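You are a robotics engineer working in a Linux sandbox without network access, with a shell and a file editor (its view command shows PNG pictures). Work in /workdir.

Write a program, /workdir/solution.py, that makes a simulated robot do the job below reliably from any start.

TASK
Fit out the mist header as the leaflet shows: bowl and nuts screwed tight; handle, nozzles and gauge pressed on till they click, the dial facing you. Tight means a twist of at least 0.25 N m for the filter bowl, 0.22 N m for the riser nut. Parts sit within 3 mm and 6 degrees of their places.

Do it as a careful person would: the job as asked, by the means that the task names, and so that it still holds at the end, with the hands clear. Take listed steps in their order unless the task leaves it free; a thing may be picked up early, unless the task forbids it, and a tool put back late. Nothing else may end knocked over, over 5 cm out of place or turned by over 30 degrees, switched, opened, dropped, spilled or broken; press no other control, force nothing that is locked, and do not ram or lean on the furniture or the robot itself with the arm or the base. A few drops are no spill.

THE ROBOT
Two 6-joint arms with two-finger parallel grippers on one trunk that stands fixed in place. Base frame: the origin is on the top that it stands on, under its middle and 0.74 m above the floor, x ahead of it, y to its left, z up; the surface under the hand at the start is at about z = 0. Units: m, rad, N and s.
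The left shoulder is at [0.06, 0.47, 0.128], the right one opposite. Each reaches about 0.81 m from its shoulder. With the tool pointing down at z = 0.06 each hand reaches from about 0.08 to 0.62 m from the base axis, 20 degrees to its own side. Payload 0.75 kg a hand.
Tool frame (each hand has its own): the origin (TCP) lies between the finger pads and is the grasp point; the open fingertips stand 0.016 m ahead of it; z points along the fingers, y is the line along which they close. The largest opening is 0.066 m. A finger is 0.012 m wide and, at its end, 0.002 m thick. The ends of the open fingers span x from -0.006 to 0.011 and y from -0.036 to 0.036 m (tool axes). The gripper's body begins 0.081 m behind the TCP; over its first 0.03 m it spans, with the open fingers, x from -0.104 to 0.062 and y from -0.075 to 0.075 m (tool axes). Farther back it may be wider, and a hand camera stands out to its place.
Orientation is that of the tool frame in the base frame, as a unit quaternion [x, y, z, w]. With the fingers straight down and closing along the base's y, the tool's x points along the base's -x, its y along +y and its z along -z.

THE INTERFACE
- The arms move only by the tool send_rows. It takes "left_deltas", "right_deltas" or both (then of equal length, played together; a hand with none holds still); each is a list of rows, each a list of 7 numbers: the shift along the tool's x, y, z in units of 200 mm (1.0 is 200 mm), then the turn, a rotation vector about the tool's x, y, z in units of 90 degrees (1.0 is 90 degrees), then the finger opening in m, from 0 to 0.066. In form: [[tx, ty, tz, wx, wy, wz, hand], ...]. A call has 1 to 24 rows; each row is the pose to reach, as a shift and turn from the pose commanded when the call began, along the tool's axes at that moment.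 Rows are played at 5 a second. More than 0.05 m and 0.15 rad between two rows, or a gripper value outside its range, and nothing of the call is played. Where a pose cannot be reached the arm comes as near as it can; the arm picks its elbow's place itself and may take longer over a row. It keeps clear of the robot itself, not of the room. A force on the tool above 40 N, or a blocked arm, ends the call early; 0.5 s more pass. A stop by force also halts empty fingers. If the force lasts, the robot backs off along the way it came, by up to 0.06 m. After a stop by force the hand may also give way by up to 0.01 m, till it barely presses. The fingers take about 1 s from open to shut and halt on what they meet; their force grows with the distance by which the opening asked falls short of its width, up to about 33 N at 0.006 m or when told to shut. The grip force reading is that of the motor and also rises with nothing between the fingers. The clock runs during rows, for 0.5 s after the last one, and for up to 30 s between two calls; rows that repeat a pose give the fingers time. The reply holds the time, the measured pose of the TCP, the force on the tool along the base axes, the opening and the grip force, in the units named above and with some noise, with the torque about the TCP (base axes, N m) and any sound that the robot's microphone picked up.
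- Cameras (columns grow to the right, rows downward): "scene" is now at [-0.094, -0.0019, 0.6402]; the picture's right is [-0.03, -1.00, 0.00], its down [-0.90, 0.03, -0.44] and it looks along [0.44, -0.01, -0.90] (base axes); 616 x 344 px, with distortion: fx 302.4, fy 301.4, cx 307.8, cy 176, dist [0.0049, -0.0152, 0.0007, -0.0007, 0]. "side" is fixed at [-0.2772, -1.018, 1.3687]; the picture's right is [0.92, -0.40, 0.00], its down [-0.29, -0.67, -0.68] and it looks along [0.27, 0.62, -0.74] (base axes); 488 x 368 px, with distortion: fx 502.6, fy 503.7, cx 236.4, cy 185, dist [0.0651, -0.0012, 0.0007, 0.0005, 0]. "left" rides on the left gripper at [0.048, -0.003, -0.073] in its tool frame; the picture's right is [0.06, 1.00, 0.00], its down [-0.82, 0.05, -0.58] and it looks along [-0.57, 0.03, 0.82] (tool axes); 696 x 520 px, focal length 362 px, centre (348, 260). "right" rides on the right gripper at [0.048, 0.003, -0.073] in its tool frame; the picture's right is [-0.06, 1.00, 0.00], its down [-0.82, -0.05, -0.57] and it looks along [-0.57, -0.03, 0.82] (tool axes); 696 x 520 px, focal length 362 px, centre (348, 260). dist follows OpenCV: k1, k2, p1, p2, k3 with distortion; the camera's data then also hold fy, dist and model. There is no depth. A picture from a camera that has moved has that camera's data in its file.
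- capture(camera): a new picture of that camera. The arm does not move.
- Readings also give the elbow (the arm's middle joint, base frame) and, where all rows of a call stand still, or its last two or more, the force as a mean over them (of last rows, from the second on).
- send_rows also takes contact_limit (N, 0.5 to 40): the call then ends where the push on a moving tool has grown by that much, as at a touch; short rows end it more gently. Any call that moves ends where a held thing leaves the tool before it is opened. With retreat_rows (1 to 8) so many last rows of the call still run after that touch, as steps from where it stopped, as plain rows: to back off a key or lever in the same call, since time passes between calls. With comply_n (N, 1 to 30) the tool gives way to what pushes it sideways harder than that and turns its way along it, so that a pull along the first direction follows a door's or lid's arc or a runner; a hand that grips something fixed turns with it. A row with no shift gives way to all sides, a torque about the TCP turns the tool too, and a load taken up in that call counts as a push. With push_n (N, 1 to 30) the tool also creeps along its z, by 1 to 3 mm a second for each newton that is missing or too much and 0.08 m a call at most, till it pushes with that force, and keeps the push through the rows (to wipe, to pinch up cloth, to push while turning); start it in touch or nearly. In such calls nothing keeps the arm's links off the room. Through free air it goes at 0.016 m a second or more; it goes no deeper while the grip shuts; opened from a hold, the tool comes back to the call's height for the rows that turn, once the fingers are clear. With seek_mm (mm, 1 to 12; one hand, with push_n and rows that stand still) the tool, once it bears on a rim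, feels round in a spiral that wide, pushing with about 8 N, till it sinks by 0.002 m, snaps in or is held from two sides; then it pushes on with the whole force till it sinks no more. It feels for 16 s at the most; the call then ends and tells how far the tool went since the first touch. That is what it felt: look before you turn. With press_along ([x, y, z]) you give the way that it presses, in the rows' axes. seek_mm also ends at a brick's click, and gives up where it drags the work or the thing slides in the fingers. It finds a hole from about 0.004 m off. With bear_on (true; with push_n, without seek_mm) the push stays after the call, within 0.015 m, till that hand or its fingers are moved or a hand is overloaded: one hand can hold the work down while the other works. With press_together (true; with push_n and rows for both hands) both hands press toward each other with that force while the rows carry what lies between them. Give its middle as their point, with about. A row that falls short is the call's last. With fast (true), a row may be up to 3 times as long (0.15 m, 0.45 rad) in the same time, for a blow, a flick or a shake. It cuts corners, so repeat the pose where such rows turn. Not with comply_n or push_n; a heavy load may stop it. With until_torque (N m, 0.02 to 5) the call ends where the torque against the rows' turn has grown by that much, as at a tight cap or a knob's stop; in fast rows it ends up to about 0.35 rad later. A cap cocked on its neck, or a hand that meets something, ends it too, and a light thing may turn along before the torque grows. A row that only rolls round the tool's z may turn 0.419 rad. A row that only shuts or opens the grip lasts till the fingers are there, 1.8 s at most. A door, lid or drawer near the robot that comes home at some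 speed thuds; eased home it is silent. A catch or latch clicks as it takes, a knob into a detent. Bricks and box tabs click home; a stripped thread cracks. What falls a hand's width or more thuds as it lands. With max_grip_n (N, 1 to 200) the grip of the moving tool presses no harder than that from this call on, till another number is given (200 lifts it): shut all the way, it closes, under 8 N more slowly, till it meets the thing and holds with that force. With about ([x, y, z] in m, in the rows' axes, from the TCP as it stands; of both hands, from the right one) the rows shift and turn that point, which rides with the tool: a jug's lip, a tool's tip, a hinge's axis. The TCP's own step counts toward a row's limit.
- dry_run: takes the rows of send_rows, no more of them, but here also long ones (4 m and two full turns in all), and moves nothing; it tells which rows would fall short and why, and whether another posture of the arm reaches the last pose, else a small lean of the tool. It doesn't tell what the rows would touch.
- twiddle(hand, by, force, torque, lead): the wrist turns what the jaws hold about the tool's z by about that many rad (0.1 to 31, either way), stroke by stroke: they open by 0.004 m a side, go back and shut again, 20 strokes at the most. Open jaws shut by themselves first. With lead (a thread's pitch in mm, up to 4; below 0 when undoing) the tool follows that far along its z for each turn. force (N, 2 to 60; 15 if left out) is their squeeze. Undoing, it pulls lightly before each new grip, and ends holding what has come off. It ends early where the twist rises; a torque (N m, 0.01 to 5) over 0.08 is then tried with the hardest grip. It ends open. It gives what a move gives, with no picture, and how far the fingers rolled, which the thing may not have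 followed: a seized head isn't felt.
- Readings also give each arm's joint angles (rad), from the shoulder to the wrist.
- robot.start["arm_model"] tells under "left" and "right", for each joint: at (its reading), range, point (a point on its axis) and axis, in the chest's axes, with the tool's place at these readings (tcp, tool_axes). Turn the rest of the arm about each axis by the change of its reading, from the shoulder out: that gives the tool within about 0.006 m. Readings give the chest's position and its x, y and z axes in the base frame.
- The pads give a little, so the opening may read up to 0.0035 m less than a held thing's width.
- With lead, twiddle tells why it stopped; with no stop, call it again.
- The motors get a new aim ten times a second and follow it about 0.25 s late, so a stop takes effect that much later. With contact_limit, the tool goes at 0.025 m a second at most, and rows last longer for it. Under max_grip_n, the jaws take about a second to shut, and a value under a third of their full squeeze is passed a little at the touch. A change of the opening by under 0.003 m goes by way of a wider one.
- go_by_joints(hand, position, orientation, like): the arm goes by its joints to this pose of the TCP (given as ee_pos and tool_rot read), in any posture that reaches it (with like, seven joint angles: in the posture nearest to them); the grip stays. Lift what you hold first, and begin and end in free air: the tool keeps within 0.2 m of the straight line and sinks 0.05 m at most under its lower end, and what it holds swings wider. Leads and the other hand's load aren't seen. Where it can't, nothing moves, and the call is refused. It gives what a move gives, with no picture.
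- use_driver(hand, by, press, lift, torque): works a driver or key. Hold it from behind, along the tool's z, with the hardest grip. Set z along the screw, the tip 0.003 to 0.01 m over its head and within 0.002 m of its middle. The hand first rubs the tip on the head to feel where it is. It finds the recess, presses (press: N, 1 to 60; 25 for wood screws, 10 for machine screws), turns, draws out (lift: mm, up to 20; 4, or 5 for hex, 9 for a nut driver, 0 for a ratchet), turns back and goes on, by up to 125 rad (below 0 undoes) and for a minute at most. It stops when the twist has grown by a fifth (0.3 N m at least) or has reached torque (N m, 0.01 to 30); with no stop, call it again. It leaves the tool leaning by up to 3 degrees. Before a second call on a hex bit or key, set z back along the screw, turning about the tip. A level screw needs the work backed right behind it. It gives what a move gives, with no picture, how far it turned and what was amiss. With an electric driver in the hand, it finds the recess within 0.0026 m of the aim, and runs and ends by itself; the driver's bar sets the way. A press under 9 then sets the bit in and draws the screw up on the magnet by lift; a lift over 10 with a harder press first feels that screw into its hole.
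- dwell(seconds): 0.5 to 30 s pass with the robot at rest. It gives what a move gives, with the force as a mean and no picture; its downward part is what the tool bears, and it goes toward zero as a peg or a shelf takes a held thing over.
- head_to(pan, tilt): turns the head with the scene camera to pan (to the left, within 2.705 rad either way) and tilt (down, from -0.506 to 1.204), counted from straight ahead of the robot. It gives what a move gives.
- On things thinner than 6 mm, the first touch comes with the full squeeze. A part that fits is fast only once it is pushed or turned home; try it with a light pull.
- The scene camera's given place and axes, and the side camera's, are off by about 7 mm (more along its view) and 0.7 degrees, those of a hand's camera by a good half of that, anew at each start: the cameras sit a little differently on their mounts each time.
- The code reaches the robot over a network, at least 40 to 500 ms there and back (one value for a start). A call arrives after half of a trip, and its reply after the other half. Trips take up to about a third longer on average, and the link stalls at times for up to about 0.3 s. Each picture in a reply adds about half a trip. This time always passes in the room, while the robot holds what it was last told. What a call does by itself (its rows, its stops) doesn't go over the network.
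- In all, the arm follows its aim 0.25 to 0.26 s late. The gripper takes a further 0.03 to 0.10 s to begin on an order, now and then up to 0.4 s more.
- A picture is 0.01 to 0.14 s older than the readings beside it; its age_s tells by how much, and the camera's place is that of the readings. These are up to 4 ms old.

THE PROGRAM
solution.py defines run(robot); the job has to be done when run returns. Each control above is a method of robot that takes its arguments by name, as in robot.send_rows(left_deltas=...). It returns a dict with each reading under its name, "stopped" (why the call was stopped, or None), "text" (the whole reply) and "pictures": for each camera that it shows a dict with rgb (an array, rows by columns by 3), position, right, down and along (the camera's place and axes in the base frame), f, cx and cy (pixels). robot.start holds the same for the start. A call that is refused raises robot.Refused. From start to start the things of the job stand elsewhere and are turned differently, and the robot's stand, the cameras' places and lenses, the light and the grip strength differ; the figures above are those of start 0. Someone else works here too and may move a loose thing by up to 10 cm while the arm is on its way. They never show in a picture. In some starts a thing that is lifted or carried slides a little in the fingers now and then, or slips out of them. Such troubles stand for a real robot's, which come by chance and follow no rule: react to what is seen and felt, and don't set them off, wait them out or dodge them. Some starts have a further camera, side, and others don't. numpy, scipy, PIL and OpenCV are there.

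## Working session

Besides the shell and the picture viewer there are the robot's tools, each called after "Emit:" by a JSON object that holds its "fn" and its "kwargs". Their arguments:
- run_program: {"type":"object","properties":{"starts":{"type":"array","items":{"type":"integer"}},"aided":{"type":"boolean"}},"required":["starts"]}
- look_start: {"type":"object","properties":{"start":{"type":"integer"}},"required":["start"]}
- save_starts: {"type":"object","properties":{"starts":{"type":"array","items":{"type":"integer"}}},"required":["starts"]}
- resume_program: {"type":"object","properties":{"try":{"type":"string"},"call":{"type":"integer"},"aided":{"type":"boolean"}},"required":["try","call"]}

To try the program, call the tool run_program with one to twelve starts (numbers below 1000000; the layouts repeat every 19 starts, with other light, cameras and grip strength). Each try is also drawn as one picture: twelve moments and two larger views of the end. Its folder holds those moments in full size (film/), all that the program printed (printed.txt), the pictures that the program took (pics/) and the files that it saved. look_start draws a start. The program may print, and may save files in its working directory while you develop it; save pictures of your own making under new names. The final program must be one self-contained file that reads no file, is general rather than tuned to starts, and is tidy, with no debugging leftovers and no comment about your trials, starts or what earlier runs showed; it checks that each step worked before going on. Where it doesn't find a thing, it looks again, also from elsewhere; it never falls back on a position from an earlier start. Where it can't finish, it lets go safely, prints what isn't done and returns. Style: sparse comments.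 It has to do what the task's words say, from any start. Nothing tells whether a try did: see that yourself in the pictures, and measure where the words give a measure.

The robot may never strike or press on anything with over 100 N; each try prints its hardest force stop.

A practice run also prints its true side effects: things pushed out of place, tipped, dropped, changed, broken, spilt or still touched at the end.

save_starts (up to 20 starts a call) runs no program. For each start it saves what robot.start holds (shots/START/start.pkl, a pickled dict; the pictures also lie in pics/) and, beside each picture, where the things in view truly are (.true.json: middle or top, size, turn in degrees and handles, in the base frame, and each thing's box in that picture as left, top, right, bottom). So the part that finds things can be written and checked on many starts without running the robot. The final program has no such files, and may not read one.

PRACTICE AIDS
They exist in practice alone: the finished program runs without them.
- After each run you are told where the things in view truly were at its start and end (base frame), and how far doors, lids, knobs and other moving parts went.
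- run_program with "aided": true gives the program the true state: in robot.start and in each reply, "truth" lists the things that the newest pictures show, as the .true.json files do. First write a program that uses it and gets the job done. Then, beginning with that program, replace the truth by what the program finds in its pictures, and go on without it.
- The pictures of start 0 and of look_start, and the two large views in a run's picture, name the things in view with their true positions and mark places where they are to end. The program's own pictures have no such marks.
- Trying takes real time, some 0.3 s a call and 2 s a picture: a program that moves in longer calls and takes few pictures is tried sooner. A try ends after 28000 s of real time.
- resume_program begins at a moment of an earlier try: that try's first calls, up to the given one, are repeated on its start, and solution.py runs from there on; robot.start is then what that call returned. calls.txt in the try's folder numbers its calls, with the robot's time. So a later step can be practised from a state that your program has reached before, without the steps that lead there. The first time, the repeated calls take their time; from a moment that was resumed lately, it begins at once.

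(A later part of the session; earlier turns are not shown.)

```bash
cd /workdir && cat src/a_geom.py src/b_shape.py src/c_parts.py
```

```text
"""Fits out the mist header: seal, screen, bowl, risers, nuts, nozzles, handle and gauge."""
from contextlib import suppress
from functools import lru_cache, partial
from itertools import permutations, product, takewhile

import cv2
import numpy as np
from scipy.spatial.transform import Rotation

MM = 1e-3
DEG = np.pi / 180
X, Y, Z = np.eye(3)
OPEN = 0.066


class Trouble(Exception):
    """A step went wrong; the more weight, the less sense in trying again."""

    def __init__(self, what, weight=1):
        super().__init__(what)
        self.weight = weight


# ---------------------------------------------------------------- geometry

def pose(at=(0, 0, 0), turn=(0, 0, 0)):
    """A 4 x 4 pose from a place and a rotation matrix or rotation vector."""
    turn = np.asarray(turn, float)
    out = np.eye(4)
    out[:3, :3] = turn if turn.ndim == 2 else cv2.Rodrigues(turn)[0]
    out[:3, 3] = at
    return out


def inverse(frame):
    return pose(-frame[:3, :3].T @ frame[:3, 3], frame[:3, :3].T)


def carry(frame, points):
    return np.asarray(points, float) @ frame[:3, :3].T + frame[:3, 3]


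def rotvec(frame):
    return Rotation.from_matrix(frame[:3, :3]).as_rotvec()


def unit(v):
    v = np.asarray(v, float)
    return v / np.maximum(np.linalg.norm(v, axis=-1, keepdims=True), 1e-12)


def norm(v):
    return np.linalg.norm(v, axis=-1)


def wrap(angle, period=2 * np.pi):
    return (angle + period / 2) % period - period / 2


def yaw_of(frame):
    return np.arctan2(frame[1, 0], frame[0, 0])


def upright(at, yaw=0.0):
    return pose(at, (0, 0, yaw))


def moved(frame, shift):
    return pose(frame[:3, 3] + shift, frame[:3, :3])


def twist(shift, turn, about):
    """The motion that turns about a point and then shifts."""
    out = pose(turn=turn)
    out[:3, 3] = about - out[:3, :3] @ about + shift
    return out


def nudged(frame, step):
    return twist(step[:3], step[3:], frame[:3, 3]) @ frame


def gap(a, b):
    """The shift and turn from pose a to pose b, along the base axes."""
    return np.r_[b[:3, 3] - a[:3, 3], rotvec(b @ inverse(a))]


def between(a, b, share):
    step = rotvec(inverse(a) @ b) * share
    return pose(a[:3, 3] + share * (b[:3, 3] - a[:3, 3]), a[:3, :3] @ pose(turn=step)[:3, :3])


def cheapest(options, default=(np.inf, None)):
    return min(options, key=lambda option: option[0], default=default)


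# ---------------------------------------------------------------- shapes

# Typical colours, in a light that shows the bench as "wood". No edge beside "any" is used.
COLOURS = {
    "wood": (158, 118, 78), "white": (185, 163, 144), "bore": (70, 66, 62),
    "black": (47, 40, 35), "hole": (15, 14, 13), "grey": (102, 94, 88),
    "slate": (72, 62, 54), "brass": (150, 108, 45), "screw": (62, 52, 42),
    "green": (58, 108, 52), "red": (150, 52, 42), "orange": (180, 92, 52),
    "blue": (55, 70, 103), "mesh": (101, 88, 77), "glass": (120, 108, 96),
    "steel": (135, 122, 112), "any": (0, 0, 0),
}
PAINT = {name: i for i, name in enumerate(COLOURS)}
PALETTE = np.array(list(COLOURS.values()), np.float32)
ALONG_X = np.array([[0, 0, 1], [1, 0, 0], [0, 1, 0]], float)
ALONG_Y = np.array([[0, 1, 0], [0, 0, 1], [1, 0, 0]], float)


class Shape:
    """A set of cylinders and boxes; each has a frame, half sizes, and paints for side and ends."""

    def __init__(self, frames=(), halves=(), boxy=(), paints=()):
        self.frames = np.array(frames, float).reshape(-1, 4, 4)
        self.halves = np.array(halves, float).reshape(-1, 3)
        self.boxy = np.array(boxy, bool)
        self.paints = np.array(paints, int).reshape(-1, 2)

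    def __len__(self):
        return len(self.boxy)

    def __add__(self, other):
        return Shape(*(np.concatenate(pair) for pair in zip(self.fields(), other.fields())))

    def fields(self):
        return self.frames, self.halves, self.boxy, self.paints

    def at(self, frame):
        return Shape(frame @ self.frames, self.halves, self.boxy, self.paints)

    def cast(self, origin, rays, shrink=0.0):
        """How far each ray goes till it hits, the paint there, and which solid that is."""
        turn = self.frames[:, :3, :3]
        o = np.einsum("nij,ni->nj", turn, origin - self.frames[:, :3, 3])[:, None]
        d = rays @ turn + 1e-12
        half = np.maximum(self.halves - shrink, 1e-6)[:, None]
        middle, reach = -o / d, np.abs(half / d)
        enter, leave = middle - reach, middle + reach
        a = d[..., 0] ** 2 + d[..., 1] ** 2
        b = d[..., 0] * o[..., 0] + d[..., 1] * o[..., 1]
        root = b * b - a * (o[..., 0] ** 2 + o[..., 1] ** 2 - half[..., 0] ** 2)
        chord = np.where(root > 0, np.sqrt(np.abs(root)) / a, -1.0)
        boxy = self.boxy[:, None]
        side_in = np.where(boxy, np.maximum(enter[..., 0], enter[..., 1]), -b / a - chord)
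        side_out = np.where(boxy, np.minimum(leave[..., 0], leave[..., 1]), -b / a + chord)
        first = np.maximum(side_in, enter[..., 2])
        first[(first > np.minimum(side_out, leave[..., 2])) | (first < 0)] = np.inf
        solid, ray = first.argmin(0), np.arange(len(rays))
        depth = first[solid, ray]
        paint = self.paints[solid, (enter[solid, ray, 2] > side_in[solid, ray]).astype(int)]
        return depth, np.where(np.isfinite(depth), paint, PAINT["wood"]), solid

    def edges(self, eye, step):
        """Points on all rims, corners and outlines as seen from eye, their tangents and solids."""
        points, tangents, solids = [], [], []
        for i, (frame, half, boxy, paints) in enumerate(zip(*self.fields())):
            if (paints == PAINT["any"]).all():
                continue
            p, t = box_edges(half, step) if boxy else cylinder_edges(
                half, carry(inverse(frame), eye), step)
            points.append(carry(frame, p))
            tangents.append(t @ frame[:3, :3].T)
            solids.append(np.full(len(p), i))
        return np.concatenate(points), np.concatenate(tangents), np.concatenate(solids)

    def cloud(self, step):
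        """Points all over the surfaces, about step apart."""
        points = [np.zeros((0, 3))]
        for frame, half, boxy, _ in zip(*self.fields()):
            runs = [np.linspace(-1, 1, int(2 * h / step) + (2 if boxy or i == 2 else 3)) for i, h in enumerate(half)]
            grid = np.stack(np.meshgrid(*runs), -1).reshape(-1, 3)
            grid = grid[np.abs(grid).max(1) == 1]
            if not boxy:
                grid[:, :2] = unit(grid[:, :2]) * np.abs(grid[:, :2]).max(1, keepdims=True)
            points.append(carry(frame, grid * half))
        return np.concatenate(points)

    def distances(self, points):
        """The distance from each solid to each point, below zero inside."""
        local = np.abs((points[None] - self.frames[:, None, :3, 3]) @ self.frames[:, :3, :3])
        out = local - self.halves[:, None]
        rounded = ~self.boxy
        out[rounded, :, 0] = norm(local[rounded, :, :2]) - self.halves[rounded, :1]
        out[rounded, :, 1] = -1.0
        return norm(np.maximum(out, 0)) + np.minimum(out.max(-1), 0)


def spread(half, step):
    count = max(int(2 * half / step), 1) if half > 0.4 * step else 0
    return (np.arange(count) + 0.5) / max(count, 1) * 2 * half - half


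def box_edges(half, step):
    points, tangents = [], []
    for axis in np.eye(3):
        u, v = np.roll(axis, 1), np.roll(axis, 2)
        run = spread(half @ axis, step)[:, None] * axis
        for corner in (u + v, u - v, v - u, -u - v):
            points.append(run + corner * half)
            tangents.append(np.tile(axis, (len(run), 1)))
    return np.concatenate(points), np.concatenate(tangents)


def cylinder_edges(half, eye, step):
    radius, _, height = half
    angle = np.linspace(0, 2 * np.pi, max(int(2 * np.pi * radius / step), 8), endpoint=False)
    ring = np.stack([np.cos(angle), np.sin(angle), 0 * angle], 1)
    ends = (height, -height) if height > 0.2 * MM else (height,)
    points = [ring * radius + end * Z for end in ends]
    tangents = [np.cross(Z, ring)] * len(ends)
    if norm(eye[:2]) > 1.02 * radius:
        run = spread(height, step)[:, None] * Z
        for side in (-1, 1):
            a = np.arctan2(eye[1], eye[0]) + side * np.arccos(radius / norm(eye[:2]))
            points.append(run + radius * np.array([np.cos(a), np.sin(a), 0]))
            tangents.append(np.tile(Z, (len(run), 1)))
    return np.concatenate(points), np.concatenate(tangents)


def solid(middle, turn, half, boxy, side, ends):
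    return Shape([pose(np.array(middle) * MM, turn)], [np.array(half) * MM], [boxy],
                 [(PAINT[side], PAINT[ends or side])])


def post(radius, z0, z1, side, ends=None, x=0, y=0):
    """An upright cylinder; sizes in mm, as in the helpers below."""
    return solid((x, y, (z0 + z1) / 2), np.eye(3), (radius, radius, (z1 - z0) / 2), False, side, ends)


def disc(radius, z, paint, x=0, y=0):
    return post(radius, z - 0.05, z + 0.05, paint, x=x, y=y)


def pipe(radius, x0, x1, z, side, ends=None):
    return solid(((x0 + x1) / 2, 0, z), ALONG_X, (radius, radius, (x1 - x0) / 2), False, side, ends)


def drum(radius, y0, y1, z, side, ends=None):
    return solid((0, (y0 + y1) / 2, z), ALONG_Y, (radius, radius, (y1 - y0) / 2), False, side, ends)


def block(low, high, side, ends=None):
    low, high = np.array(low, float), np.array(high, float)
    return solid((low + high) / 2, np.eye(3), (high - low) / 2, True, side, ends)


def joined(shapes):
    return sum(shapes, Shape())


# ---------------------------------------------------------------- the header and its parts

# The header's frame: origin on the bench under its middle, x along the pipe, y away from the robot.
VALVE_X, FILTER_X, GAUGE_X, STUB_XS, PIPE_Z = -190, -105, -25, (50, 120, 190), 42


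def header_shape():
    solids = [
        block((-245, -45, 0), (245, 45, 18), "wood"), pipe(13.75, -222, 219, PIPE_Z, "white"),
        pipe(16.15, -247.5, -222, PIPE_Z, "brass"), pipe(16.65, 216.8, 237.8, PIPE_Z, "white"),
        pipe(19.2, VALVE_X - 25.2, VALVE_X + 25.2, PIPE_Z, "white"),
        post(12.75, PIPE_Z, 66.4, "white", x=VALVE_X),
        block((VALVE_X - 4, -2.8, 66.4), (VALVE_X + 4, 2.8, 78.5), "brass"),
        post(26.6, 18, 40, "any", x=FILTER_X), post(27.65, 40, 63.7, "black", x=FILTER_X),
        post(20.2, 63.7, 79.4, "black", x=FILTER_X), post(19.75, 63.7, 81.4, "black", x=FILTER_X),
        disc(13.4, 81.4, "hole", x=FILTER_X), post(12.3, PIPE_Z, 60.2, "white", x=GAUGE_X),
        post(10.8, 60.2, 75.5, "brass", x=GAUGE_X), disc(6.6, 75.5, "bore", x=GAUGE_X)]
    solids += [pipe(16.7, x - 20.1, x + 20.1, PIPE_Z, "white") for x in (GAUGE_X, *STUB_XS)]
    for x in STUB_XS:
        solids += [post(12.1, PIPE_Z, 76.3, "white", x=x), post(11.45, PIPE_Z, 79.55, "white", x=x),
                   disc(6.4, 79.55, "bore", x=x)]
    for x in (-149, 12, 155):
        solids += [pipe(15.2, x - 5.8, x + 5.8, PIPE_Z, "grey"),
                   block((x - 5.1, -25.4, 18), (x + 5.1, 25.4, 29.4), "slate")]
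    solids += [disc(3.95, 18.3, "screw", x, y) for x in (-232.1, 232.1) for y in (-32.1, 32.1)]
    return joined(solids)


HEADER = header_shape()


class Kind:
    """A kind of part. Its frame has the origin under its foot and z up, as it is fitted.

    The fingers take it width wide at the height grip, with the point that lies ahead of the TCP.
    It waits with its foot at the height stand. On the header its foot comes to the first edge at
    the height mouth, and slides freely till it is travel short of its seat. All in mm.
    """

    def __init__(self, name, solids, width, grip, ahead, mouth, seat, travel=0, stand=0,
                 clicks=False, tight=0.0, period=0.0, play=16):
        self.name, self.shape = name, joined(solids)
        self.clicks, self.tight, self.period = clicks, tight, period
        self.width, self.grip, self.ahead, self.mouth, self.seat, self.travel, self.stand = np.array(
            [width, grip, ahead, mouth, seat, travel, stand]) * MM
        self.cloud = self.shape.cloud(12 * MM)
        self.height, self.radius = self.cloud[:, 2].max(), norm(self.cloud[:, :2]).max()
        self.opening = min(self.width + play * MM, OPEN)
        self.clearing = self.height - self.grip - self.ahead + 24 * MM
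        self.entry, self.thread = self.mouth - self.seat, self.travel * bool(tight)


SEAL = Kind("seal", [post(26.95, 1.7, 4.3, "orange"), disc(21, 4.3, "wood")],
            width=54, grip=2.5, ahead=8.5, mouth=81.4, seat=63.7, travel=9, stand=18)
SCREEN = Kind("screen", [post(12.55, 1.5, 11.5, "blue"), post(12.05, 11.5, 69.1, "mesh"),
                         post(12.55, 69.1, 77, "blue"), disc(9.3, 77, "hole")],
              width=25, grip=66, ahead=5, mouth=81.4, seat=64, travel=1)
BOWL = Kind("bowl", [post(26.85, 1.4, 24.6, "black"), post(24.5, 24.6, 76.4, "glass"),
                     post(21, 76.4, 84.6, "glass")],
            width=49, grip=50, ahead=5, mouth=142, seat=69, travel=10, tight=0.25)
RISER = Kind("riser", [post(5.9, 0, 14.9, "black"), post(11, 14.9, 17.8, "black"),
                       post(5.9, 17.8, 84.5, "black"), post(4.3, 84.5, 92.4, "black"),
                       post(3.05, 92.4, 95.2, "black")],
             width=12, grip=72, ahead=5, mouth=79.55, seat=66, travel=1, stand=8)
NUT = Kind("nut", [post(17.35, 1.6, 18, "grey"), post(16.9, 18, 19.4, "grey"), disc(6.6, 19.4, "hole")],
           width=35, grip=12, ahead=9, mouth=161, seat=69, travel=7.5, tight=0.22)
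NOZZLE = Kind("nozzle", [post(9.33, 0.9, 18.6, "green"), post(1.6, 18.6, 29.7, "green"),
                         post(8.35, 29.7, 32.1, "green")],
              width=19, grip=12, ahead=8, mouth=161, seat=150.5, travel=7, clicks=True)
HANDLE = Kind("handle", [block((-x, -y, 0), (x, y, z), "red")
                         for x, y, z in ((28.8, 5.75, 20), (27.9, 6.6, 20), (27.9, 5.75, 20.9))],
              width=14, grip=13, ahead=10, mouth=78.5, seat=66, travel=6, clicks=True, period=np.pi)
GAUGE = Kind("gauge", [drum(24.7, -8, 9.8, 56.2, "black"), drum(22.7, 9.8, 11.8, 56.2, "black"),
                       drum(25.4, -13.5, -8, 56.2, "steel"), drum(25.3, -13.6, -13.5, 56.2, "wood"),
                       drum(22.8, -13.7, -13.6, 56.2, "white"), drum(1.75, -13.9, -13.6, 57.7, "black"),
                       post(4.8, 0.9, 17.9, "brass"), post(8.3, 17.9, 24, "brass"), post(5, 24, 54, "brass")],
             width=50, grip=56, ahead=9, mouth=75.5, seat=60, travel=7, clicks=True, period=2 * np.pi, play=10)

# The leaflet's steps, in order: a kind of part and where along the pipe they go.
STEPS = {SEAL: [FILTER_X], SCREEN: [FILTER_X], BOWL: [FILTER_X], RISER: STUB_XS, NUT: STUB_XS,
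         NOZZLE: STUB_XS, HANDLE: [VALVE_X], GAUGE: [GAUGE_X]}

# The leaflet leans back from the line of its foot. The robot's body is its mast and the arms' feet.
LEAFLET = block((-210, 0, 0), (210, 3, 297), "white").at(pose(turn=-26.8 * DEG * X))
BODY = joined([post(60, 0, 65, "any", x=-5), post(36, 50, 400, "any").at(pose(turn=-18 * DEG * Y))]
              + [post(110, 0, 15, "any", x=60, y=y) + post(78, 0, 160, "any", x=60, y=y) for y in (470, -470)])
```

```bash
cd /workdir && cat src/d_view.py src/e_fit.py src/f_kin.py src/g_fingers.py
```

```text
# ---------------------------------------------------------------- pictures

# Brightness counts for less than hue, since shading changes it.
TONES = np.array([[0.35, 0.35, 0.35], [1.0, 0.0, -1.0], [-0.7, 1.4, -0.7]], np.float32)
# Right beside a thing, the bench lies in its shade.
SHADED = np.vstack([0.88 * PALETTE[0], PALETTE[1:]])


def hues(rgb):
    """Brightness, red over green and green over blue, as logarithms."""
    return np.log(rgb + 8) @ np.array([[0, 1, 0], [1, -1, 1], [0, 0, -1]], np.float32)


def nearness(seen, paint):
    typical = hues(PALETTE[paint])
    scatter = 0.055 + 0.13 * norm(typical[1:] - hues(PALETTE[0])[1:]) ** 2 + 0.04 * (typical[0] < 4.1)
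    miss = (seen - typical) / np.array([0.28, scatter, 1.2 * scatter], np.float32)
    return (1 + np.einsum("...i,...i", miss, miss) / 10) ** -6


class View:
    """A picture without distortion, its colours scaled to the bench, and its camera's pose."""

    def __init__(self, picture, unsure=0):
        rgb, self.f, self.unsure = picture["rgb"], float(picture["f"]), unsure
        self.centre = np.array([picture["cx"], picture["cy"]], float) - 0.5
        if picture.get("dist") is not None:
            lens = [np.array([[self.f, 0, self.centre[0]], [0, fy, self.centre[1]], [0, 0, 1]])
                    for fy in (picture.get("fy", self.f), self.f)]
            rgb = cv2.undistort(rgb, lens[0], np.array(picture["dist"], float), None, lens[1])
        axes = np.array([picture[k] for k in ("right", "down", "along")], float).T
        self.camera = pose(picture["position"], Rotation.from_matrix(axes).as_matrix())
        self.rgb = rgb.astype(np.float32) * self.gain(rgb)
        self.tones = self.rgb @ TONES.T
        self.free = np.ones(rgb.shape[:2], bool)
        self.blurs, self.likenesses = {}, {}

    @staticmethod
    def gain(rgb):
        r, g, b = (cv2.blur(rgb, (5, 5))[::4, ::4].reshape(-1, 3).astype(np.float32) + 1).T
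        woody = (r > 60) & (r > 1.15 * g) & (r < 1.7 * g) & (g > 1.15 * b) & (g < 2.1 * b)
        if woody.mean() < 0.03:
            return np.ones(3, np.float32)
        return PALETTE[PAINT["wood"]] / np.median([r[woody], g[woody], b[woody]], axis=1)

    @property
    def eye(self):
        return self.camera[:3, 3]

    def project(self, points):
        local = carry(inverse(self.camera), points)
        return self.centre + self.f * local[..., :2] / np.maximum(local[..., 2:], 1e-3)

    def rays(self, pixels):
        flat = (np.asarray(pixels, float) - self.centre) / self.f
        return unit(np.concatenate([flat, np.ones_like(flat[..., :1])], -1)) @ self.camera[:3, :3].T

    def on_level(self, pixels, z):
        rays = self.rays(pixels)
        return self.eye + rays * (z - self.eye[2]) / np.minimum(rays[..., 2:], -0.02)

    def shows(self, pixels, border=3):
        rows, columns = self.free.shape
        u, v = np.round(np.moveaxis(np.clip(pixels, -9, 9999), -1, 0)).astype(int)
        inside = (u >= border) & (u < columns - border) & (v >= border) & (v < rows - border)
        return inside & self.free[np.clip(v, 0, rows - 1), np.clip(u, 0, columns - 1)]

    def sample(self, pixels, blur):
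        if blur not in self.blurs:
            self.blurs[blur] = cv2.GaussianBlur(self.tones, (0, 0), blur)
        pixels = pixels.astype(np.float32)
        return cv2.remap(self.blurs[blur], pixels[..., 0], pixels[..., 1], cv2.INTER_LINEAR,
                         borderMode=cv2.BORDER_REPLICATE)

    def likeness(self, paint):
        """For each pixel, how much it looks like this paint rather than the bench, from 0 to 1."""
        if not self.likenesses:
            self.likenesses["hues"] = hues(cv2.GaussianBlur(self.rgb, (0, 0), 0.6))
        if paint not in self.likenesses:
            own, wood = (nearness(self.likenesses["hues"], p) for p in (paint, PAINT["wood"]))
            self.likenesses[paint] = own / (own + wood * (paint != PAINT["wood"]) + 0.03)
        return self.likenesses[paint]


class Outline:
    """Points on the edges that a shape should show, with the change of colour across each."""

    def __init__(self, points, tangents, change):
        self.points, self.tangents, self.change = points, tangents, change

    def __len__(self):
        return len(self.points)

    def at(self, frame):
        return Outline(carry(frame, self.points), self.tangents @ frame[:3, :3].T, self.change)

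    def only(self, keep):
        return Outline(self.points[keep], self.tangents[keep], self.change[keep])

    def flat(self, view):
        pixels = view.project(self.points)
        along = unit(view.project(self.points + 1e-4 * self.tangents) - pixels)
        return pixels, along[:, ::-1] * (1, -1)


def outline(view, shape, around=Shape(), spacing=4.0):
    """The visible edges of shape, among the things around it."""
    step = spacing * norm(shape.frames[:, :3, 3] - view.eye).min() / view.f
    points, tangents, solids = shape.edges(view.eye, step)
    line = Outline(points, tangents, np.zeros((len(points), 3)))
    lengths = norm(np.cross(tangents, unit(points - view.eye)))
    keep = view.shows(view.project(points)) & (np.diff(np.floor(np.cumsum(lengths)), prepend=0) > 0)
    line, solids, world = line.only(keep), solids[keep], shape + around
    if len(line):
        away = line.points - view.eye
        keep = world.cast(view.eye, unit(away), 0.1 * MM)[0] > norm(away) - 0.3 * MM
        line, solids = line.only(keep), solids[keep]
    if len(line):
        pixels, normals = line.flat(view)
        hits = [world.cast(view.eye, view.rays(pixels + normals * k)) for k in (-2, -0.3, 0.3, 2)]
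        far_a, a, b, far_b = (hit[1] for hit in hits)
        line.change = (SHADED[b] - SHADED[a]) @ TONES.T
        keep = (a == far_a) & (b == far_b) & (a != PAINT["any"]) & (b != PAINT["any"])
        keep &= (norm(line.change) > 15) & ((hits[1][2] == solids) | (hits[2][2] == solids))
        line = line.only(keep)
    return line


def find_edges(view, line, reach):
    """Across each point: how far off the best edge of the right kind lies, and how clear it is."""
    pixels, normals = line.flat(view)
    offsets = np.arange(-reach - 1.5, reach + 1.6, 0.5)
    spots = pixels[:, None] + normals[:, None] * offsets[:, None]
    along = normals[:, None, ::-1] * (1, -1)
    colour = sum(view.sample(spots + k * along, 0.7) for k in (-1.2, 0, 1.2)) / 3
    slope = (colour[:, 4:] - colour[:, :-4]) / 2
    size = norm(line.change)[:, None]
    rise = np.einsum("nkc,nc->nk", slope, line.change / size)
    lit = unit((line.change / size)[:, None] + np.outer((-1, 0, 1), (0.45, 0.1, 0)))
    fitting = np.clip(np.einsum("nkc,nlc->nkl", unit(slope), lit).max(-1), 0, 1) ** 2
    strength = np.minimum(rise / (0.2 * size), 1.0) * fitting
    offsets = offsets[2:-2]
    peak = np.zeros(rise.shape, bool)
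    peak[:, 1:-1] = (rise[:, 1:-1] >= rise[:, :-2]) & (rise[:, 1:-1] > rise[:, 2:])
    worth = np.where(peak, strength * np.exp(-0.5 * (offsets / reach) ** 2), 0)
    worth[~view.shows(spots[:, 2:-2], 1)] = 0
    best, n = np.clip(worth.argmax(1), 1, len(offsets) - 2), np.arange(len(line))
    before, top, after = (rise[n, best + k] for k in (-1, 0, 1))
    fine = np.clip(0.5 * (before - after) / np.minimum(before - 2 * top + after, -1e-6), -1, 1)
    clear = np.where(worth[n, best] > 0.1, strength[n, best], 0)
    return offsets[best] + 0.5 * fine, clear


def slopes(view, line, about):
    """How each edge point moves across its edge, per shift and per turn about a point."""
    _, normals = line.flat(view)
    local = carry(inverse(view.camera), line.points)
    depth = local[:, 2:]
    push = np.hstack([normals, -(normals * local[:, :2]).sum(1, keepdims=True) / depth])
    push = (view.f * push / depth) @ view.camera[:3, :3].T
    return np.hstack([push, np.cross(line.points - about, push)])


def slide(view, line, reach):
    """The shift in the picture, up to reach pixels, that lays the outline best on edges."""
    step = 2.0 if reach > 12 else 1.0
    line = line.only(slice(None, None, len(line) // 250 + 1))
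    pixels, normals = line.flat(view)
    run = np.arange(-reach, reach + 0.1, step)
    shifts = np.stack(np.meshgrid(run, run), -1).reshape(-1, 2)
    spots = pixels[:, None] + shifts
    across = 1.2 * step * normals[:, None]
    change = view.sample(spots + across, 0.7 * step) - view.sample(spots - across, 0.7 * step)
    size = norm(line.change)[:, None]
    rise = np.einsum("nkc,nc->nk", change, line.change / size)
    worth = np.clip(rise / (0.5 * size), 0, 1) * (rise / (norm(change) + 1e-3)) ** 4
    worth = np.where(view.shows(spots), worth, 0.2).mean(0)
    worth *= 1 - 0.15 * (norm(shifts) / reach) ** 2
    return shifts[worth.argmax()]


class Fit:
    """A pose fitted to a picture; share is the part of the outline that lies on edges."""

    def __init__(self, frame, share=0.0, count=0, weight=None):
        self.frame, self.share, self.count, self.weight = frame, share, count, weight

    def good(self, share=0.55, count=25):
        return self.share >= share and self.count >= count


def doubt(frame, shift, turn):
    """The weight of a guess that is good to so many mm and degrees along a frame's axes."""
    axes = np.kron(np.eye(2), frame[:3, :3])
    sigma = np.r_[np.ones(3) * shift * MM, np.ones(3) * turn * DEG]
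    return axes @ np.diag(sigma ** -2) @ axes.T


def fit(view, trace, guess, weight, about=None, search=0, reaches=(6, 4, 2.5, 2)):
    """Moves a pose till the outline trace(pose) lies on the picture's edges.

    The guess holds it back with weight, as a shift and a turn about the point about.
    """
    about = guess[:3, 3] if about is None else about
    pivot = carry(inverse(guess), about)
    frame, seen = guess, np.zeros((6, 6))
    for reach in (None,) * bool(search) + tuple(reaches):
        line = trace(frame)
        if len(line) < 8:
            return Fit(guess)
        if reach is None:
            offset = line.flat(view)[1] @ slide(view, line, search)
            clear, scale = np.ones(len(line)), 1e3
        else:
            (offset, clear), scale = find_edges(view, line, reach), 0.25 * reach + 0.2
        at = carry(frame, pivot)
        slope, step = slopes(view, line, at), np.zeros(6)
        strain = np.r_[at - about, rotvec(frame @ inverse(guess))]
        for soft in (3, 2, 1.5, 1, 1):
            trust = clear / (1 + ((offset - slope @ step) / (soft * scale)) ** 2) ** 2
            trust = trust / (max(scale, 1.0) if reach else 4.0) ** 2
            seen = slope.T @ (slope * trust[:, None])
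            step = np.linalg.solve(seen + weight, slope.T @ (trust * offset) - weight @ strain)
        frame = twist(step[:3], step[3:], at) @ frame
    on_edge = (np.abs(offset - slope @ step) < 1.2) & (clear > 0.25)
    return Fit(frame, on_edge.mean(), int(on_edge.sum()), seen)


# ---------------------------------------------------------------- kinematics

class Chain:
    """One arm: waist, shoulder, elbow and a wrist whose axes meet. At zero it points straight up."""

    def __init__(self, model, chest):
        self.used = [i for i, axis in enumerate(model["axis"]) if norm(axis) > 0.5]
        points, axes, at, limits = (np.array(model[k])[self.used] for k in ("point", "axis", "at", "range"))
        upper, fore, hand = points[2] - points[1], points[4] - points[2], model["tcp"] - points[4]
        lean = np.arctan2(upper @ np.cross(axes[1], Z), upper[2]) - at[1]
        self.signs = np.sign([axes[0] @ Z, 1, 1, axes[3] @ fore, 1, axes[5] @ hand])
        self.zero = np.array([0, lean, -lean, 0, 0, 0])
        self.limits = np.sort(limits.T * self.signs + self.zero, axis=0)
        self.shoulder = points[1] + chest
        self.upper, self.fore, self.hand = norm(upper), norm(fore), norm(hand)

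    def from_reading(self, angles):
        return np.array(angles)[self.used] * self.signs + self.zero

    def to_reading(self, joints):
        angles = np.zeros(7)
        angles[self.used] = (joints - self.zero) * self.signs
        return angles.tolist()

    def jacobian(self, joints):
        """The tool's pose, and how it shifts and turns with each joint."""
        frame, points, axes = pose(self.shoulder), [], []
        lengths = (0, self.upper, self.fore, 0, self.hand, 0)
        for axis, angle, length in zip((Z, Y, Y, Z, Y, Z), joints, lengths):
            points.append(frame[:3, 3])
            axes.append(frame[:3, :3] @ axis)
            frame = frame @ pose(turn=axis * angle) @ pose(Z * length)
        return frame, np.vstack([np.cross(axes, frame[:3, 3] - points).T, np.transpose(axes)])

    def forward(self, joints):
        return self.jacobian(joints)[0]

    def wrist(self, tool):
        return tool[:3, 3] - self.hand * tool[:3, 2] - self.shoulder

    def solve(self, tool, spare=0.0):
        """The joint angles for a pose; None unless all lie spare rad within their limits."""
        x, y, z = wrist = self.wrist(tool)
        cosine = (wrist @ wrist - self.upper ** 2 - self.fore ** 2) / (2 * self.upper * self.fore)
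        if abs(cosine) > np.cos(0.06 + 1.5 * spare):
            return None
        waist, elbow = np.arctan2(y, x), np.arccos(cosine)
        shoulder = np.arctan2(np.hypot(x, y), z) - np.arctan2(
            self.fore * np.sin(elbow), self.upper + self.fore * cosine)
        turn = (inverse(pose(turn=Z * waist) @ pose(turn=Y * (shoulder + elbow))) @ tool)[:3, :3]
        joints = np.array([waist, shoulder, elbow, np.arctan2(turn[1, 2], turn[0, 2]),
                           np.arccos(np.clip(turn[2, 2], -1, 1)), np.arctan2(turn[2, 1], -turn[2, 0])])
        inside = (joints > self.limits[0] + spare) & (joints < self.limits[1] - spare)
        return joints if inside.all() else None


class Misreading:
    """How far the tool truly lies from its reading, learnt from pictures of the header.

    The unknowns are offsets of the joints, of the arm's foot and of the tool. What they
    leave unexplained in the latest picture is added near that posture.
    """

    def __init__(self, chain):
        self.chain = chain
        sigma = np.r_[np.array([1.0, 0.5, 0.7, 2.5, 2.5, 2.5]) * DEG, 10 * MM, 10 * MM, 4 * MM,
                      np.full(3, 1.5 * MM), np.full(2, 0.4 * DEG)]
        self.offsets, self.spread = np.zeros(len(sigma)), np.diag(sigma ** 2)
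        self.rest = np.linalg.inv(doubt(np.eye(4), 0.9, 0.25))
        self.latest, self.left_over = np.zeros(6), np.zeros(6)

    def terms(self, joints):
        tool, jacobian = self.chain.jacobian(joints)
        axes = np.kron(np.eye(2), tool[:3, :3])
        return np.hstack([jacobian, np.eye(6)[:, :3], axes[:, :5]])

    def error(self, joints):
        near = np.exp(-(norm(joints - self.latest) / 0.8) ** 4)
        return self.terms(joints) @ self.offsets + near * self.left_over

    def weight(self, joints):
        terms = self.terms(joints)
        return np.linalg.inv(terms @ self.spread @ terms.T + 2 * self.rest)

    def learn(self, joints, error, weight):
        terms = self.terms(joints)
        noise = self.rest + np.linalg.inv(weight + doubt(np.eye(4), 100, 30))
        if norm(joints - self.latest) < 0.15:
            noise = 10 * noise
        gain = self.spread @ terms.T @ np.linalg.inv(terms @ self.spread @ terms.T + noise)
        self.offsets = self.offsets + gain @ (error - terms @ self.offsets)
        self.spread = self.spread - gain @ terms @ self.spread
        self.latest, self.left_over = joints, error - terms @ self.offsets


# ---------------------------------------------------------------- the fingers in the hand camera

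# Corners of one finger's outline in mm, in tool axes; y counts from its pad.
TIP_NEAR, TIP_FAR = np.array([8.92, 0.18, 16.68]), np.array([-1.13, -0.14, 15.91])
BACK_NEAR, BACK_FAR = np.array([14.74, 15.57, -15.0]), np.array([-19.93, 5.12, -35.0])
FINGER = np.array([TIP_NEAR, (18.4, 25.2, -35), (18.4, 70, -35), (10, 70, -65),
                   (-27.3, 7.2, -55.4), TIP_FAR])


def finger_points(points, opening, side):
    return (points * MM + Y * opening / 2) * (1, side, 1)


def finger_outline(opening):
    points, tangents = [], []
    for side in (1, -1):
        for a, b, run in ((BACK_NEAR, TIP_NEAR, np.linspace(0, 0.95, 40)),
                          (TIP_NEAR, TIP_FAR, np.linspace(0.15, 0.85, 8)),
                          (TIP_FAR, BACK_FAR, np.linspace(0.04, 1, 40))):
            points.append(finger_points(a + run[:, None] * (b - a), opening, side))
            tangents.append(np.tile(unit(b - a) * (side, 1, side), (len(run), 1)))
    change = (PALETTE[PAINT["black"]] - PALETTE[PAINT["wood"]]) @ TONES.T
    points = np.vstack(points)
    return Outline(points, np.vstack(tangents), np.tile(change, (len(points), 1)))


def hide_fingers(view, tool, opening):
    mask = np.zeros(view.free.shape, np.uint8)
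    for side in (1, -1):
        corners = view.project(carry(tool, finger_points(FINGER, opening, side)))
        cv2.fillPoly(mask, [np.round(corners).astype(np.int32)], 1)
    view.free = cv2.dilate(mask, np.ones((7, 7), np.uint8)) == 0


def camera_mount(hand):
    """Where the hand camera is meant to sit, in the tool frame."""
    sin, cos = np.sin(34.85 * DEG), np.cos(34.85 * DEG)
    axes = np.array([[0, 1, 0], [-cos, 0, -sin], [-sin, 0, cos]]).T
    return pose(turn=Z * (-3.43 if hand == "left" else 3.43) * DEG) @ pose((0.048, 0, -0.073), axes)


def gripper(opening):
    """The gripper as boxes in the tool frame: seven for its body, then those of the fingers."""
    boxes = [((-25, -45, -111), (30, 45, -81)), ((-22, 45, -111), (26, 78, -73)), ((-22, -78, -111), (26, -45, -73)),
             ((30, -14, -105), (62, 14, -69)), ((-106, -30, -160), (-45, 30, -105)),
             ((-30, -30, -230), (35, 30, -111)), ((-60, -30, -160), (-30, 30, -111))]
    pad = opening / MM / 2
    for x0, x1, thick, z0, z1 in ((-27, 33, 32, -81, -40), (-20, 21, 25, -40, -25), (-15, 17, 18.5, -25, -12),
                                  (-10, 14, 13, -12, -2), (-7, 12, 9, -2, 7), (-4, 10.5, 5, 7, 16)):
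        boxes += [((x0, pad, z0), (x1, pad + thick, z1)), ((x0, -pad - thick, z0), (x1, -pad, z1))]
    return joined(block(low, high, "any") for low, high in boxes)
```

```bash
cd /workdir && cat src/h_find.py src/i_arm.py
```

```text
# ---------------------------------------------------------------- finding things

CELL = 4 * MM
GRID = np.stack(np.meshgrid(np.arange(-0.08, 0.7, CELL), np.arange(-0.62, 0.62, CELL), [0.0],
                            indexing="ij"), -1)[:, :, 0]
UNTELLING = [PAINT[name] for name in ("wood", "any", "hole", "brass")]


def lookup(image, pixels, outside=0.0):
    pixels = np.clip(pixels, -9, 9999).astype(np.float32)
    return cv2.remap(image, pixels, None, cv2.INTER_LINEAR, borderValue=outside)


def spot_bar(view, height, areas):
    """Where something that lies about along y shows best; areas(x, y) gives its paints, in mm."""
    pixels = view.project(GRID + height * Z)
    run = np.arange(-70, 71) * CELL / MM
    u, v = np.meshgrid(run, run, indexing="ij")
    best = (-1.0, None)
    for yaw in np.arange(-120, -59, 2) * DEG:
        paints = areas(u * np.cos(yaw) + v * np.sin(yaw), v * np.cos(yaw) - u * np.sin(yaw))
        worth = sum(cv2.filter2D(lookup(view.likeness(PAINT[name]), pixels), -1,
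                                 (area / area.sum()).astype(np.float32), borderType=cv2.BORDER_CONSTANT)
                    for name, area in paints.items())
        at = np.unravel_index(worth.argmax(), worth.shape)
        best = max(best, (worth[at], upright(GRID[at], yaw)), key=lambda option: option[0])
    return best[1]


def spot_header(view):
    """The header's pose, or None: a white bar on wood, with the dark filter head near one end."""
    def areas(x, y):
        head = np.hypot(x - FILTER_X, y)
        return {"white": (abs(x - 10) < 222) & (abs(y) < 9) & (head > 34), "black": head < 20,
                "wood": (abs(x) < 262) & (abs(y) < 45) & (head > 45) & ((abs(y) > 30) | (x > 248))}

    guess = spot_bar(view, 50 * MM, areas)
    found = fit(view, lambda frame: outline(view, HEADER.at(frame), spacing=2), guess,
                doubt(guess, (15, 15, 1), (0.3, 0.3, 3)), search=8, reaches=(3, 2, 2))
    return upright(found.frame[:3, 3] * (1, 1, 0), yaw_of(found.frame)) if found.good(0.45) else None


def spot_leaflet(view, header):
    """The pose of the leaflet's foot, which stands behind the header, or None."""
    inside = np.array([(x, 0, z) for x in np.linspace(-200, 200, 21) for z in (6, 14)]
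                      + [(x, 0, z) for x in (-203, 203) for z in range(20, 200, 12)]) * MM
    outside = np.array([(x, 0, -8) for x in np.linspace(-200, 200, 42)]
                       + [(x, 0, z) for x in (-219, 219) for z in range(20, 200, 12)]) * MM
    lean = pose(turn=LEAFLET.frames[0, :3, :3])
    paper = view.likeness(PAINT["steel"])
    shifts = np.stack(np.meshgrid(np.arange(-0.2, 0.2, CELL), np.arange(0.08, 0.3, CELL), [0]), -1)
    places, best = carry(header, shifts.reshape(-1, 1, 3)), (0.35, None)
    for yaw in yaw_of(header) + np.arange(-20, 21, 1.5) * DEG:
        turn = pose(turn=Z * yaw) @ lean
        worth = (lookup(paper, view.project(places + carry(turn, inside)), 0.3)
                 - lookup(paper, view.project(places + carry(turn, outside)), 0.3)).mean(1)
        best = max(best, (worth.max(), upright(places[worth.argmax(), 0], yaw)), key=lambda option: option[0])
    return best[1]


def by_needle(view, frame):
    """A gauge's pose, rolled about its dial till its red needle, if that shows, lies 45 degrees off its stem."""
    run, middle = np.arange(-20, 20.1, 0.25) * MM, np.array([0, -14.5, 56.2]) * MM
    spots = np.stack(np.meshgrid(run, [0.0], run), -1)[0]
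    pixels = view.project(carry(frame, middle + spots))
    inside = (norm(spots) < 20 * MM) & view.shows(pixels)
    colours = lookup(view.rgb, pixels)[inside]
    if len(colours) < 1000:
        return frame
    red = colours @ (1, -1, 0) / colours.mean()
    red = np.maximum(red - np.median(red) - 0.08, 1e-9)
    (width, length), ways = np.linalg.eigh(np.cov(spots[inside][:, ::2].T, aweights=red))
    if np.sqrt(length) < 4 * MM or np.sqrt(width) > 0.8 * MM:
        return frame
    return frame @ twist(0, Y * wrap(np.arctan2(*ways[:, 1]) - 45 * DEG, np.pi), middle)


def uncovered(view, shape):
    """The pixels in which none of shape shows, other than its wood."""
    mask = np.zeros(view.free.shape, np.uint8)
    angle = (np.arange(12) + 0.5) * np.pi / 6
    ring = np.array([(np.cos(a), np.sin(a), z) for a in angle for z in (-1, 1)])
    for frame, half, boxy, paints in zip(*shape.fields()):
        corners = carry(frame, (np.sign(ring) if boxy else ring) * half)
        if paints[0] != PAINT["wood"] and (corners - view.eye).dot(view.camera[:3, 2]).max() > 0.02:
            pixels = np.clip(view.project(corners), -9999, 9999).astype(np.int32)
            cv2.fillConvexPoly(mask, cv2.convexHull(pixels), 1)
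    return (view.free & (cv2.dilate(mask, np.ones((3, 3), np.uint8)) == 0)).astype(np.float32)


def probes(view, shape):
    """Points that show shape from this view with their paints, and points just around it."""
    pixels = view.project(shape.cloud(15 * MM))
    low, high = pixels.min(0), pixels.max(0)
    step = max(norm(high - low) / 36, 0.7)
    grid = np.stack(np.meshgrid(*(np.arange(a - 5 * step, b + 5 * step, step) for a, b in zip(low, high))), -1)
    rays = view.rays(grid.reshape(-1, 2))
    depth, paint, _ = shape.cast(view.eye, rays)
    hit = (paint != PAINT["wood"]).astype(np.uint8).reshape(grid.shape[:2])
    around = cv2.dilate(hit, np.ones((9, 9), np.uint8)) > cv2.dilate(hit, np.ones((3, 3), np.uint8))
    points = view.eye + rays * np.where(np.isfinite(depth), depth, np.median(depth[hit.ravel() > 0]))[:, None]
    inner, outer = (at[::len(at) // 70 + 1] for at in map(np.flatnonzero, (~np.isin(paint, UNTELLING), around)))
    return points[inner], paint[inner], points[outer]


def resemblance(view, shape, shifts, clear):
    """How well shape, shifted by each of shifts, stands out from the bench in the clear pixels."""
    inner, paints, outer = probes(view, shape)
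    inner, outer = (view.project(points + shifts[:, None]) for points in (inner, outer))
    own, beside = np.zeros(inner.shape[:2]), np.zeros(outer.shape[:2])
    for paint in set(paints):
        own[:, paints == paint] = lookup(view.likeness(paint), inner[:, paints == paint])
        beside = np.maximum(beside, lookup(view.likeness(paint), outer))
    inner, outer = lookup(clear, inner), lookup(clear, outer)
    return (((own * inner).sum(1) / (inner.sum(1) + 0.1 * len(paints))
             - (beside * outer).sum(1) / (outer.sum(1) + 1e-3)) * np.minimum(inner.mean(1) / 0.5, 1))


def sightings(view, kind, stances, clear, count=5):
    """The places where a part shows best in one of the stances, as (worth, pose)."""
    paints = set(kind.shape.paints.ravel()) - set(UNTELLING)
    hint = np.max([view.likeness(paint) for paint in paints], 0) * clear
    found = []
    for stance in stances:
        keys = carry(stance, [(x * kind.width, 0, kind.grip) for x in (0, -0.45, 0.45)])
        cells = GRID[np.max([lookup(hint, view.project(GRID + key)) for key in keys], 0) > 0.5]
        cells = cells[(cells - view.eye) @ view.camera[:3, 2] > 0.08]
        tiles = np.floor(cells[:, :2] / 0.1) @ (100, 1)
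        for tile in np.unique(tiles):
            near = cells[tiles == tile]
            middle = near.mean(0)
            worth = resemblance(view, kind.shape.at(moved(stance, middle)), near - middle, clear)
            found += [(worth[i], moved(stance, near[i])) for i in np.flatnonzero(worth > 0.25)]
    best = []
    for worth, frame in sorted(found, key=lambda option: -option[0]):
        if len(best) < count and all(norm(frame[:3, 3] - other[:3, 3]) > 0.03 for _, other in best):
            best.append((worth, frame))
    return best


# ---------------------------------------------------------------- moving an arm

def dead_band(joints):
    """A joint stays put while its aim leads it by its sag, give or take its friction."""
    upper, fore = np.sin(joints[1]), np.sin(joints[1] + joints[2])
    sag = np.array([0, -16.6 * upper - 10.8 * fore, -9.7 * fore, 0, -1, 0])
    return sag * 1e-3, (np.array([4, 3, 4, 1.5, 1.5, 3]) + 0.5 * np.abs(sag)) * 1e-3


def pulled_in(chain, tool, reach):
    """The pose, shifted level toward the shoulder till the wrist is within reach of it."""
    wrist = chain.wrist(tool)
    excess = norm(wrist[:2]) - np.sqrt(max(reach ** 2 - wrist[2] ** 2, 0.02))
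    return moved(tool, -max(excess, 0) * unit(wrist * (1, 1, 0)))


def sweep(chain, start, goal, shift=0.03, turn=0.11, samples=8):
    """Joint angles from start to goal, in steps that shift and turn the tool by no more than that."""
    tools = [chain.forward(joints) for joints in np.linspace(start, goal, samples + 1)]
    steps = np.array([gap(a, b) for a, b in zip(tools, tools[1:])])
    count = int(samples * max(norm(steps[:, :3]).max() / shift, norm(steps[:, 3:]).max() / turn)) + 1
    return list(np.linspace(start, goal, count + 1)[1:])


class Arm:
    """Moves a hand to true poses, and keeps track of the aim that the motors have.

    load is the thing in the fingers, and held its pose in the tool frame.
    """

    def __init__(self, robot, hand):
        self.robot, self.hand, self.side = robot, hand, 1 if hand == "left" else -1
        self.chain = Chain(robot.start["arm_model"][hand], robot.start["chest position"])
        self.misreading = Misreading(self.chain)
        self.mount = camera_mount(hand)
        self.opening, self.load, self.held, self.clicked = OPEN, None, None, False
        self.read(robot.start)

    def read(self, reply):
        """Takes in a reply; the aim is then only a guess, unless the caller knows it."""
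        joints = self.chain.from_reading(reply[self.hand + "_joint angles"])
        tool, jacobian = self.chain.jacobian(joints)
        slope, miss = jacobian[:3], reply[self.hand + "_ee_pos"] - tool[:3, 3]
        self.joints = joints + slope.T @ np.linalg.solve(slope @ slope.T + 0.05 * np.eye(3), miss)
        self.gap, self.force, self.torque = (
            np.array(reply[self.hand + key]) for key in ("_finger_gap", "_force", "_ft_torque"))
        self.aim, self.sure = self.joints, False
        return reply

    def true_pose(self, joints):
        return nudged(self.chain.forward(joints), self.misreading.error(joints))

    @property
    def tool(self):
        return self.true_pose(self.joints)

    @property
    def shape(self):
        """The arm's links and its gripper, with some to spare."""
        lean = pose(self.chain.shoulder, Z * self.joints[0]) @ pose(turn=Y * self.joints[1])
        fore = lean @ pose(Z * self.chain.upper, Y * self.joints[2])
        return (block((-75, -45, 0), (45, 45, 340), "any").at(lean) + post(42, -30, 320, "any").at(fore)
                + gripper(self.gap).at(self.tool))

    def solve(self, tool, spare=0.0, rounds=3):
        """The joint readings at which the tool truly has this pose, or None."""
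        joints = self.chain.solve(pulled_in(self.chain, tool, 0.595), -1e-3)
        for _ in range(rounds):
            if joints is not None:
                joints = self.chain.solve(nudged(tool, -self.misreading.error(joints)), spare)
        return joints

    def set_aim(self, aim):
        """Gives the motors their aim outright; rows only shift it, and their small errors add up."""
        aim = np.clip(aim, *self.chain.limits)
        tool = self.chain.forward(aim)
        try:
            reply = self.read(self.robot.go_by_joints(
                hand=self.hand, position=tool[:3, 3].tolist(),
                orientation=Rotation.from_matrix(tool[:3, :3]).as_quat().tolist(),
                like=self.chain.to_reading(aim)))
        except self.robot.Refused:
            return
        if not reply["stopped"]:
            self.aim, self.sure = aim, True

    def regain_aim(self):
        self.set_aim(self.joints + dead_band(self.joints)[0])

    def settle(self, goal, within):
        """Corrects the last few millimetres, mainly sideways; tells how far off the tool stays."""
        for left in range(4, -1, -1):
            joints, miss = self.solve(goal), norm(gap(self.tool, goal)[:3] * (1, 1, 0.4))
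            if joints is None or miss < within or miss > 15 * MM or not left:
                return miss
            way = np.sign(joints - self.joints) * (np.abs(joints - self.joints) > 0.7e-3)
            sag, friction = dead_band(joints)
            self.set_aim(joints + sag + way * np.maximum(friction, way * (self.aim - self.joints - sag)))

    def send(self, aims, **options):
        start, sure = inverse(self.chain.forward(self.aim)), self.sure
        steps = [start @ self.chain.forward(aim) for aim in aims]
        rows = [[*(s[:3, 3] / 0.2).tolist(), *(rotvec(s) / (np.pi / 2)).tolist(), float(self.opening)]
                for s in steps]
        try:
            reply = self.read(self.robot.send_rows(**{self.hand + "_deltas": rows}, **options))
        except self.robot.Refused as refusal:
            self.sure = False
            raise Trouble(f"a move was refused ({refusal})") from None
        self.clicked |= any(sound in reply["text"] for sound in ("heard: snap", "heard: click"))
        halted = reply["stopped"] or "out of reach" in reply["text"]
        if not halted:
            self.aim, self.sure = aims[-1], sure
        if self.load and (self.gap < self.load.kind.width - 6 * MM or "left the tool" in reply["text"]):
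            name, self.load = self.load.kind.name, None
            raise Trouble(f"the {name} slipped out of the fingers")
        if halted and not (reply["stopped"] and "until_torque" in options):
            raise Trouble(reply["stopped"] or "the arm can't get there")
        return reply

    def play(self, path, **options):
        """Takes the joints along path, each led by its sag and friction; tells if it went all the way."""
        if any(joints is None for joints in path):
            raise Trouble("the place is out of reach")
        aims, joints = [self.aim], self.joints
        for goal in path:
            step = np.where(np.abs(goal - joints) > 1e-3, goal - joints, 0)
            joints = joints + step
            sag, friction = dead_band(joints)
            aims += sweep(self.chain, aims[-1], joints + sag + np.sign(step) * friction, 0.045, 0.14, 1)
        return not any(self.send(aims[i:i + 24], **options)["stopped"] for i in range(1, len(aims), 24))

    def straight(self, start, goal, step):
        """Joint angles along a line, with None where it is out of reach."""
        miss = gap(start, goal)
        count = int(max(norm(miss[:3]) / step, norm(miss[3:]) / 0.08)) + 1
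        return [self.solve(between(start, goal, (i + 1) / count)) for i in range(count)]

    def line(self, goal, step=6 * MM):
        return self.play(self.straight(self.tool, goal, step))

    def relax(self):
        self.play([self.joints])

    def fingers(self, opening):
        self.opening = opening
        self.send([self.aim])

    def look(self):
        view = View(self.robot.capture(camera=self.hand)["pictures"][self.hand])
        view.camera = self.tool @ self.mount
        hide_fingers(view, self.tool, self.gap)
        return view

    def find_mount(self, picture):
        """Finds how the camera sits from the open fingers in its picture."""
        view = View(picture)
        view.camera = camera_mount(self.hand)
        found = max((fit(view, finger_outline(self.gap).at, pose(view.camera[:3, 2] * depth * MM),
                         doubt(np.eye(4), 6, 0.4), view.eye, 45, (10, 6, 4, 2.5, 2))
                     for depth in range(-12, 13, 3)), key=lambda option: option.share)
        if found.good(0.8):
            self.mount = inverse(found.frame) @ view.camera
        return found.good(0.8)

    def find_self(self, view, header, around):
        """Corrects the tool's pose, and the view's, by where the header shows among things around."""
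        tool = self.tool
        held = self.load.kind.shape.at(tool @ self.held) if self.load else Shape()
        found = fit(view, lambda frame: outline(view, HEADER.at(frame), around.at(frame @ inverse(header)) + held),
                    header, self.misreading.weight(self.joints), about=tool[:3, 3],
                    search=50, reaches=(12, 8, 6, 4, 2.5, 2, 2))
        seen = found.good(0.55, 100) or found.good(0.7, 50)
        if seen:
            error = gap(self.chain.forward(self.joints), header @ inverse(found.frame) @ tool)
            self.misreading.learn(self.joints, error, found.weight)
            view.camera = self.tool @ self.mount
        return seen

    def find_load(self, view, around):
        """Finds how the load sits in the fingers: about as before, unless it has plainly slid."""
        kind, tool = self.load.kind, self.tool
        guess, roll = tool @ self.held, 5 if kind is GAUGE else 1
        firm, slid = (
            fit(view, lambda frame: outline(view, kind.shape.at(frame), around, spacing=3), guess,
                doubt(tool, shift, turn), about=carry(guess, Z * kind.grip), search=search, reaches=reaches)
            for shift, turn, search, reaches in (((0.8, 0.3, 0.5), (0.4 * roll, 0.6, 0.3), 0, (4, 3, 2, 2)),
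                                                 ((4, 0.5, 4), (roll, 3, 0.5), 30, (12, 8, 6, 4, 3, 2, 2))))
        oddness = norm(gap(firm.frame, slid.frame) / np.repeat((4 * MM, 3 * DEG), 3)) ** 2
        found = slid if slid.count > (1.15 + 0.1 * oddness) * firm.count + 5 else firm
        if found.good(0.4):
            self.held = inverse(tool) @ (by_needle(view, found.frame) if kind is GAUGE else found.frame)
        return found.good(0.4)
```

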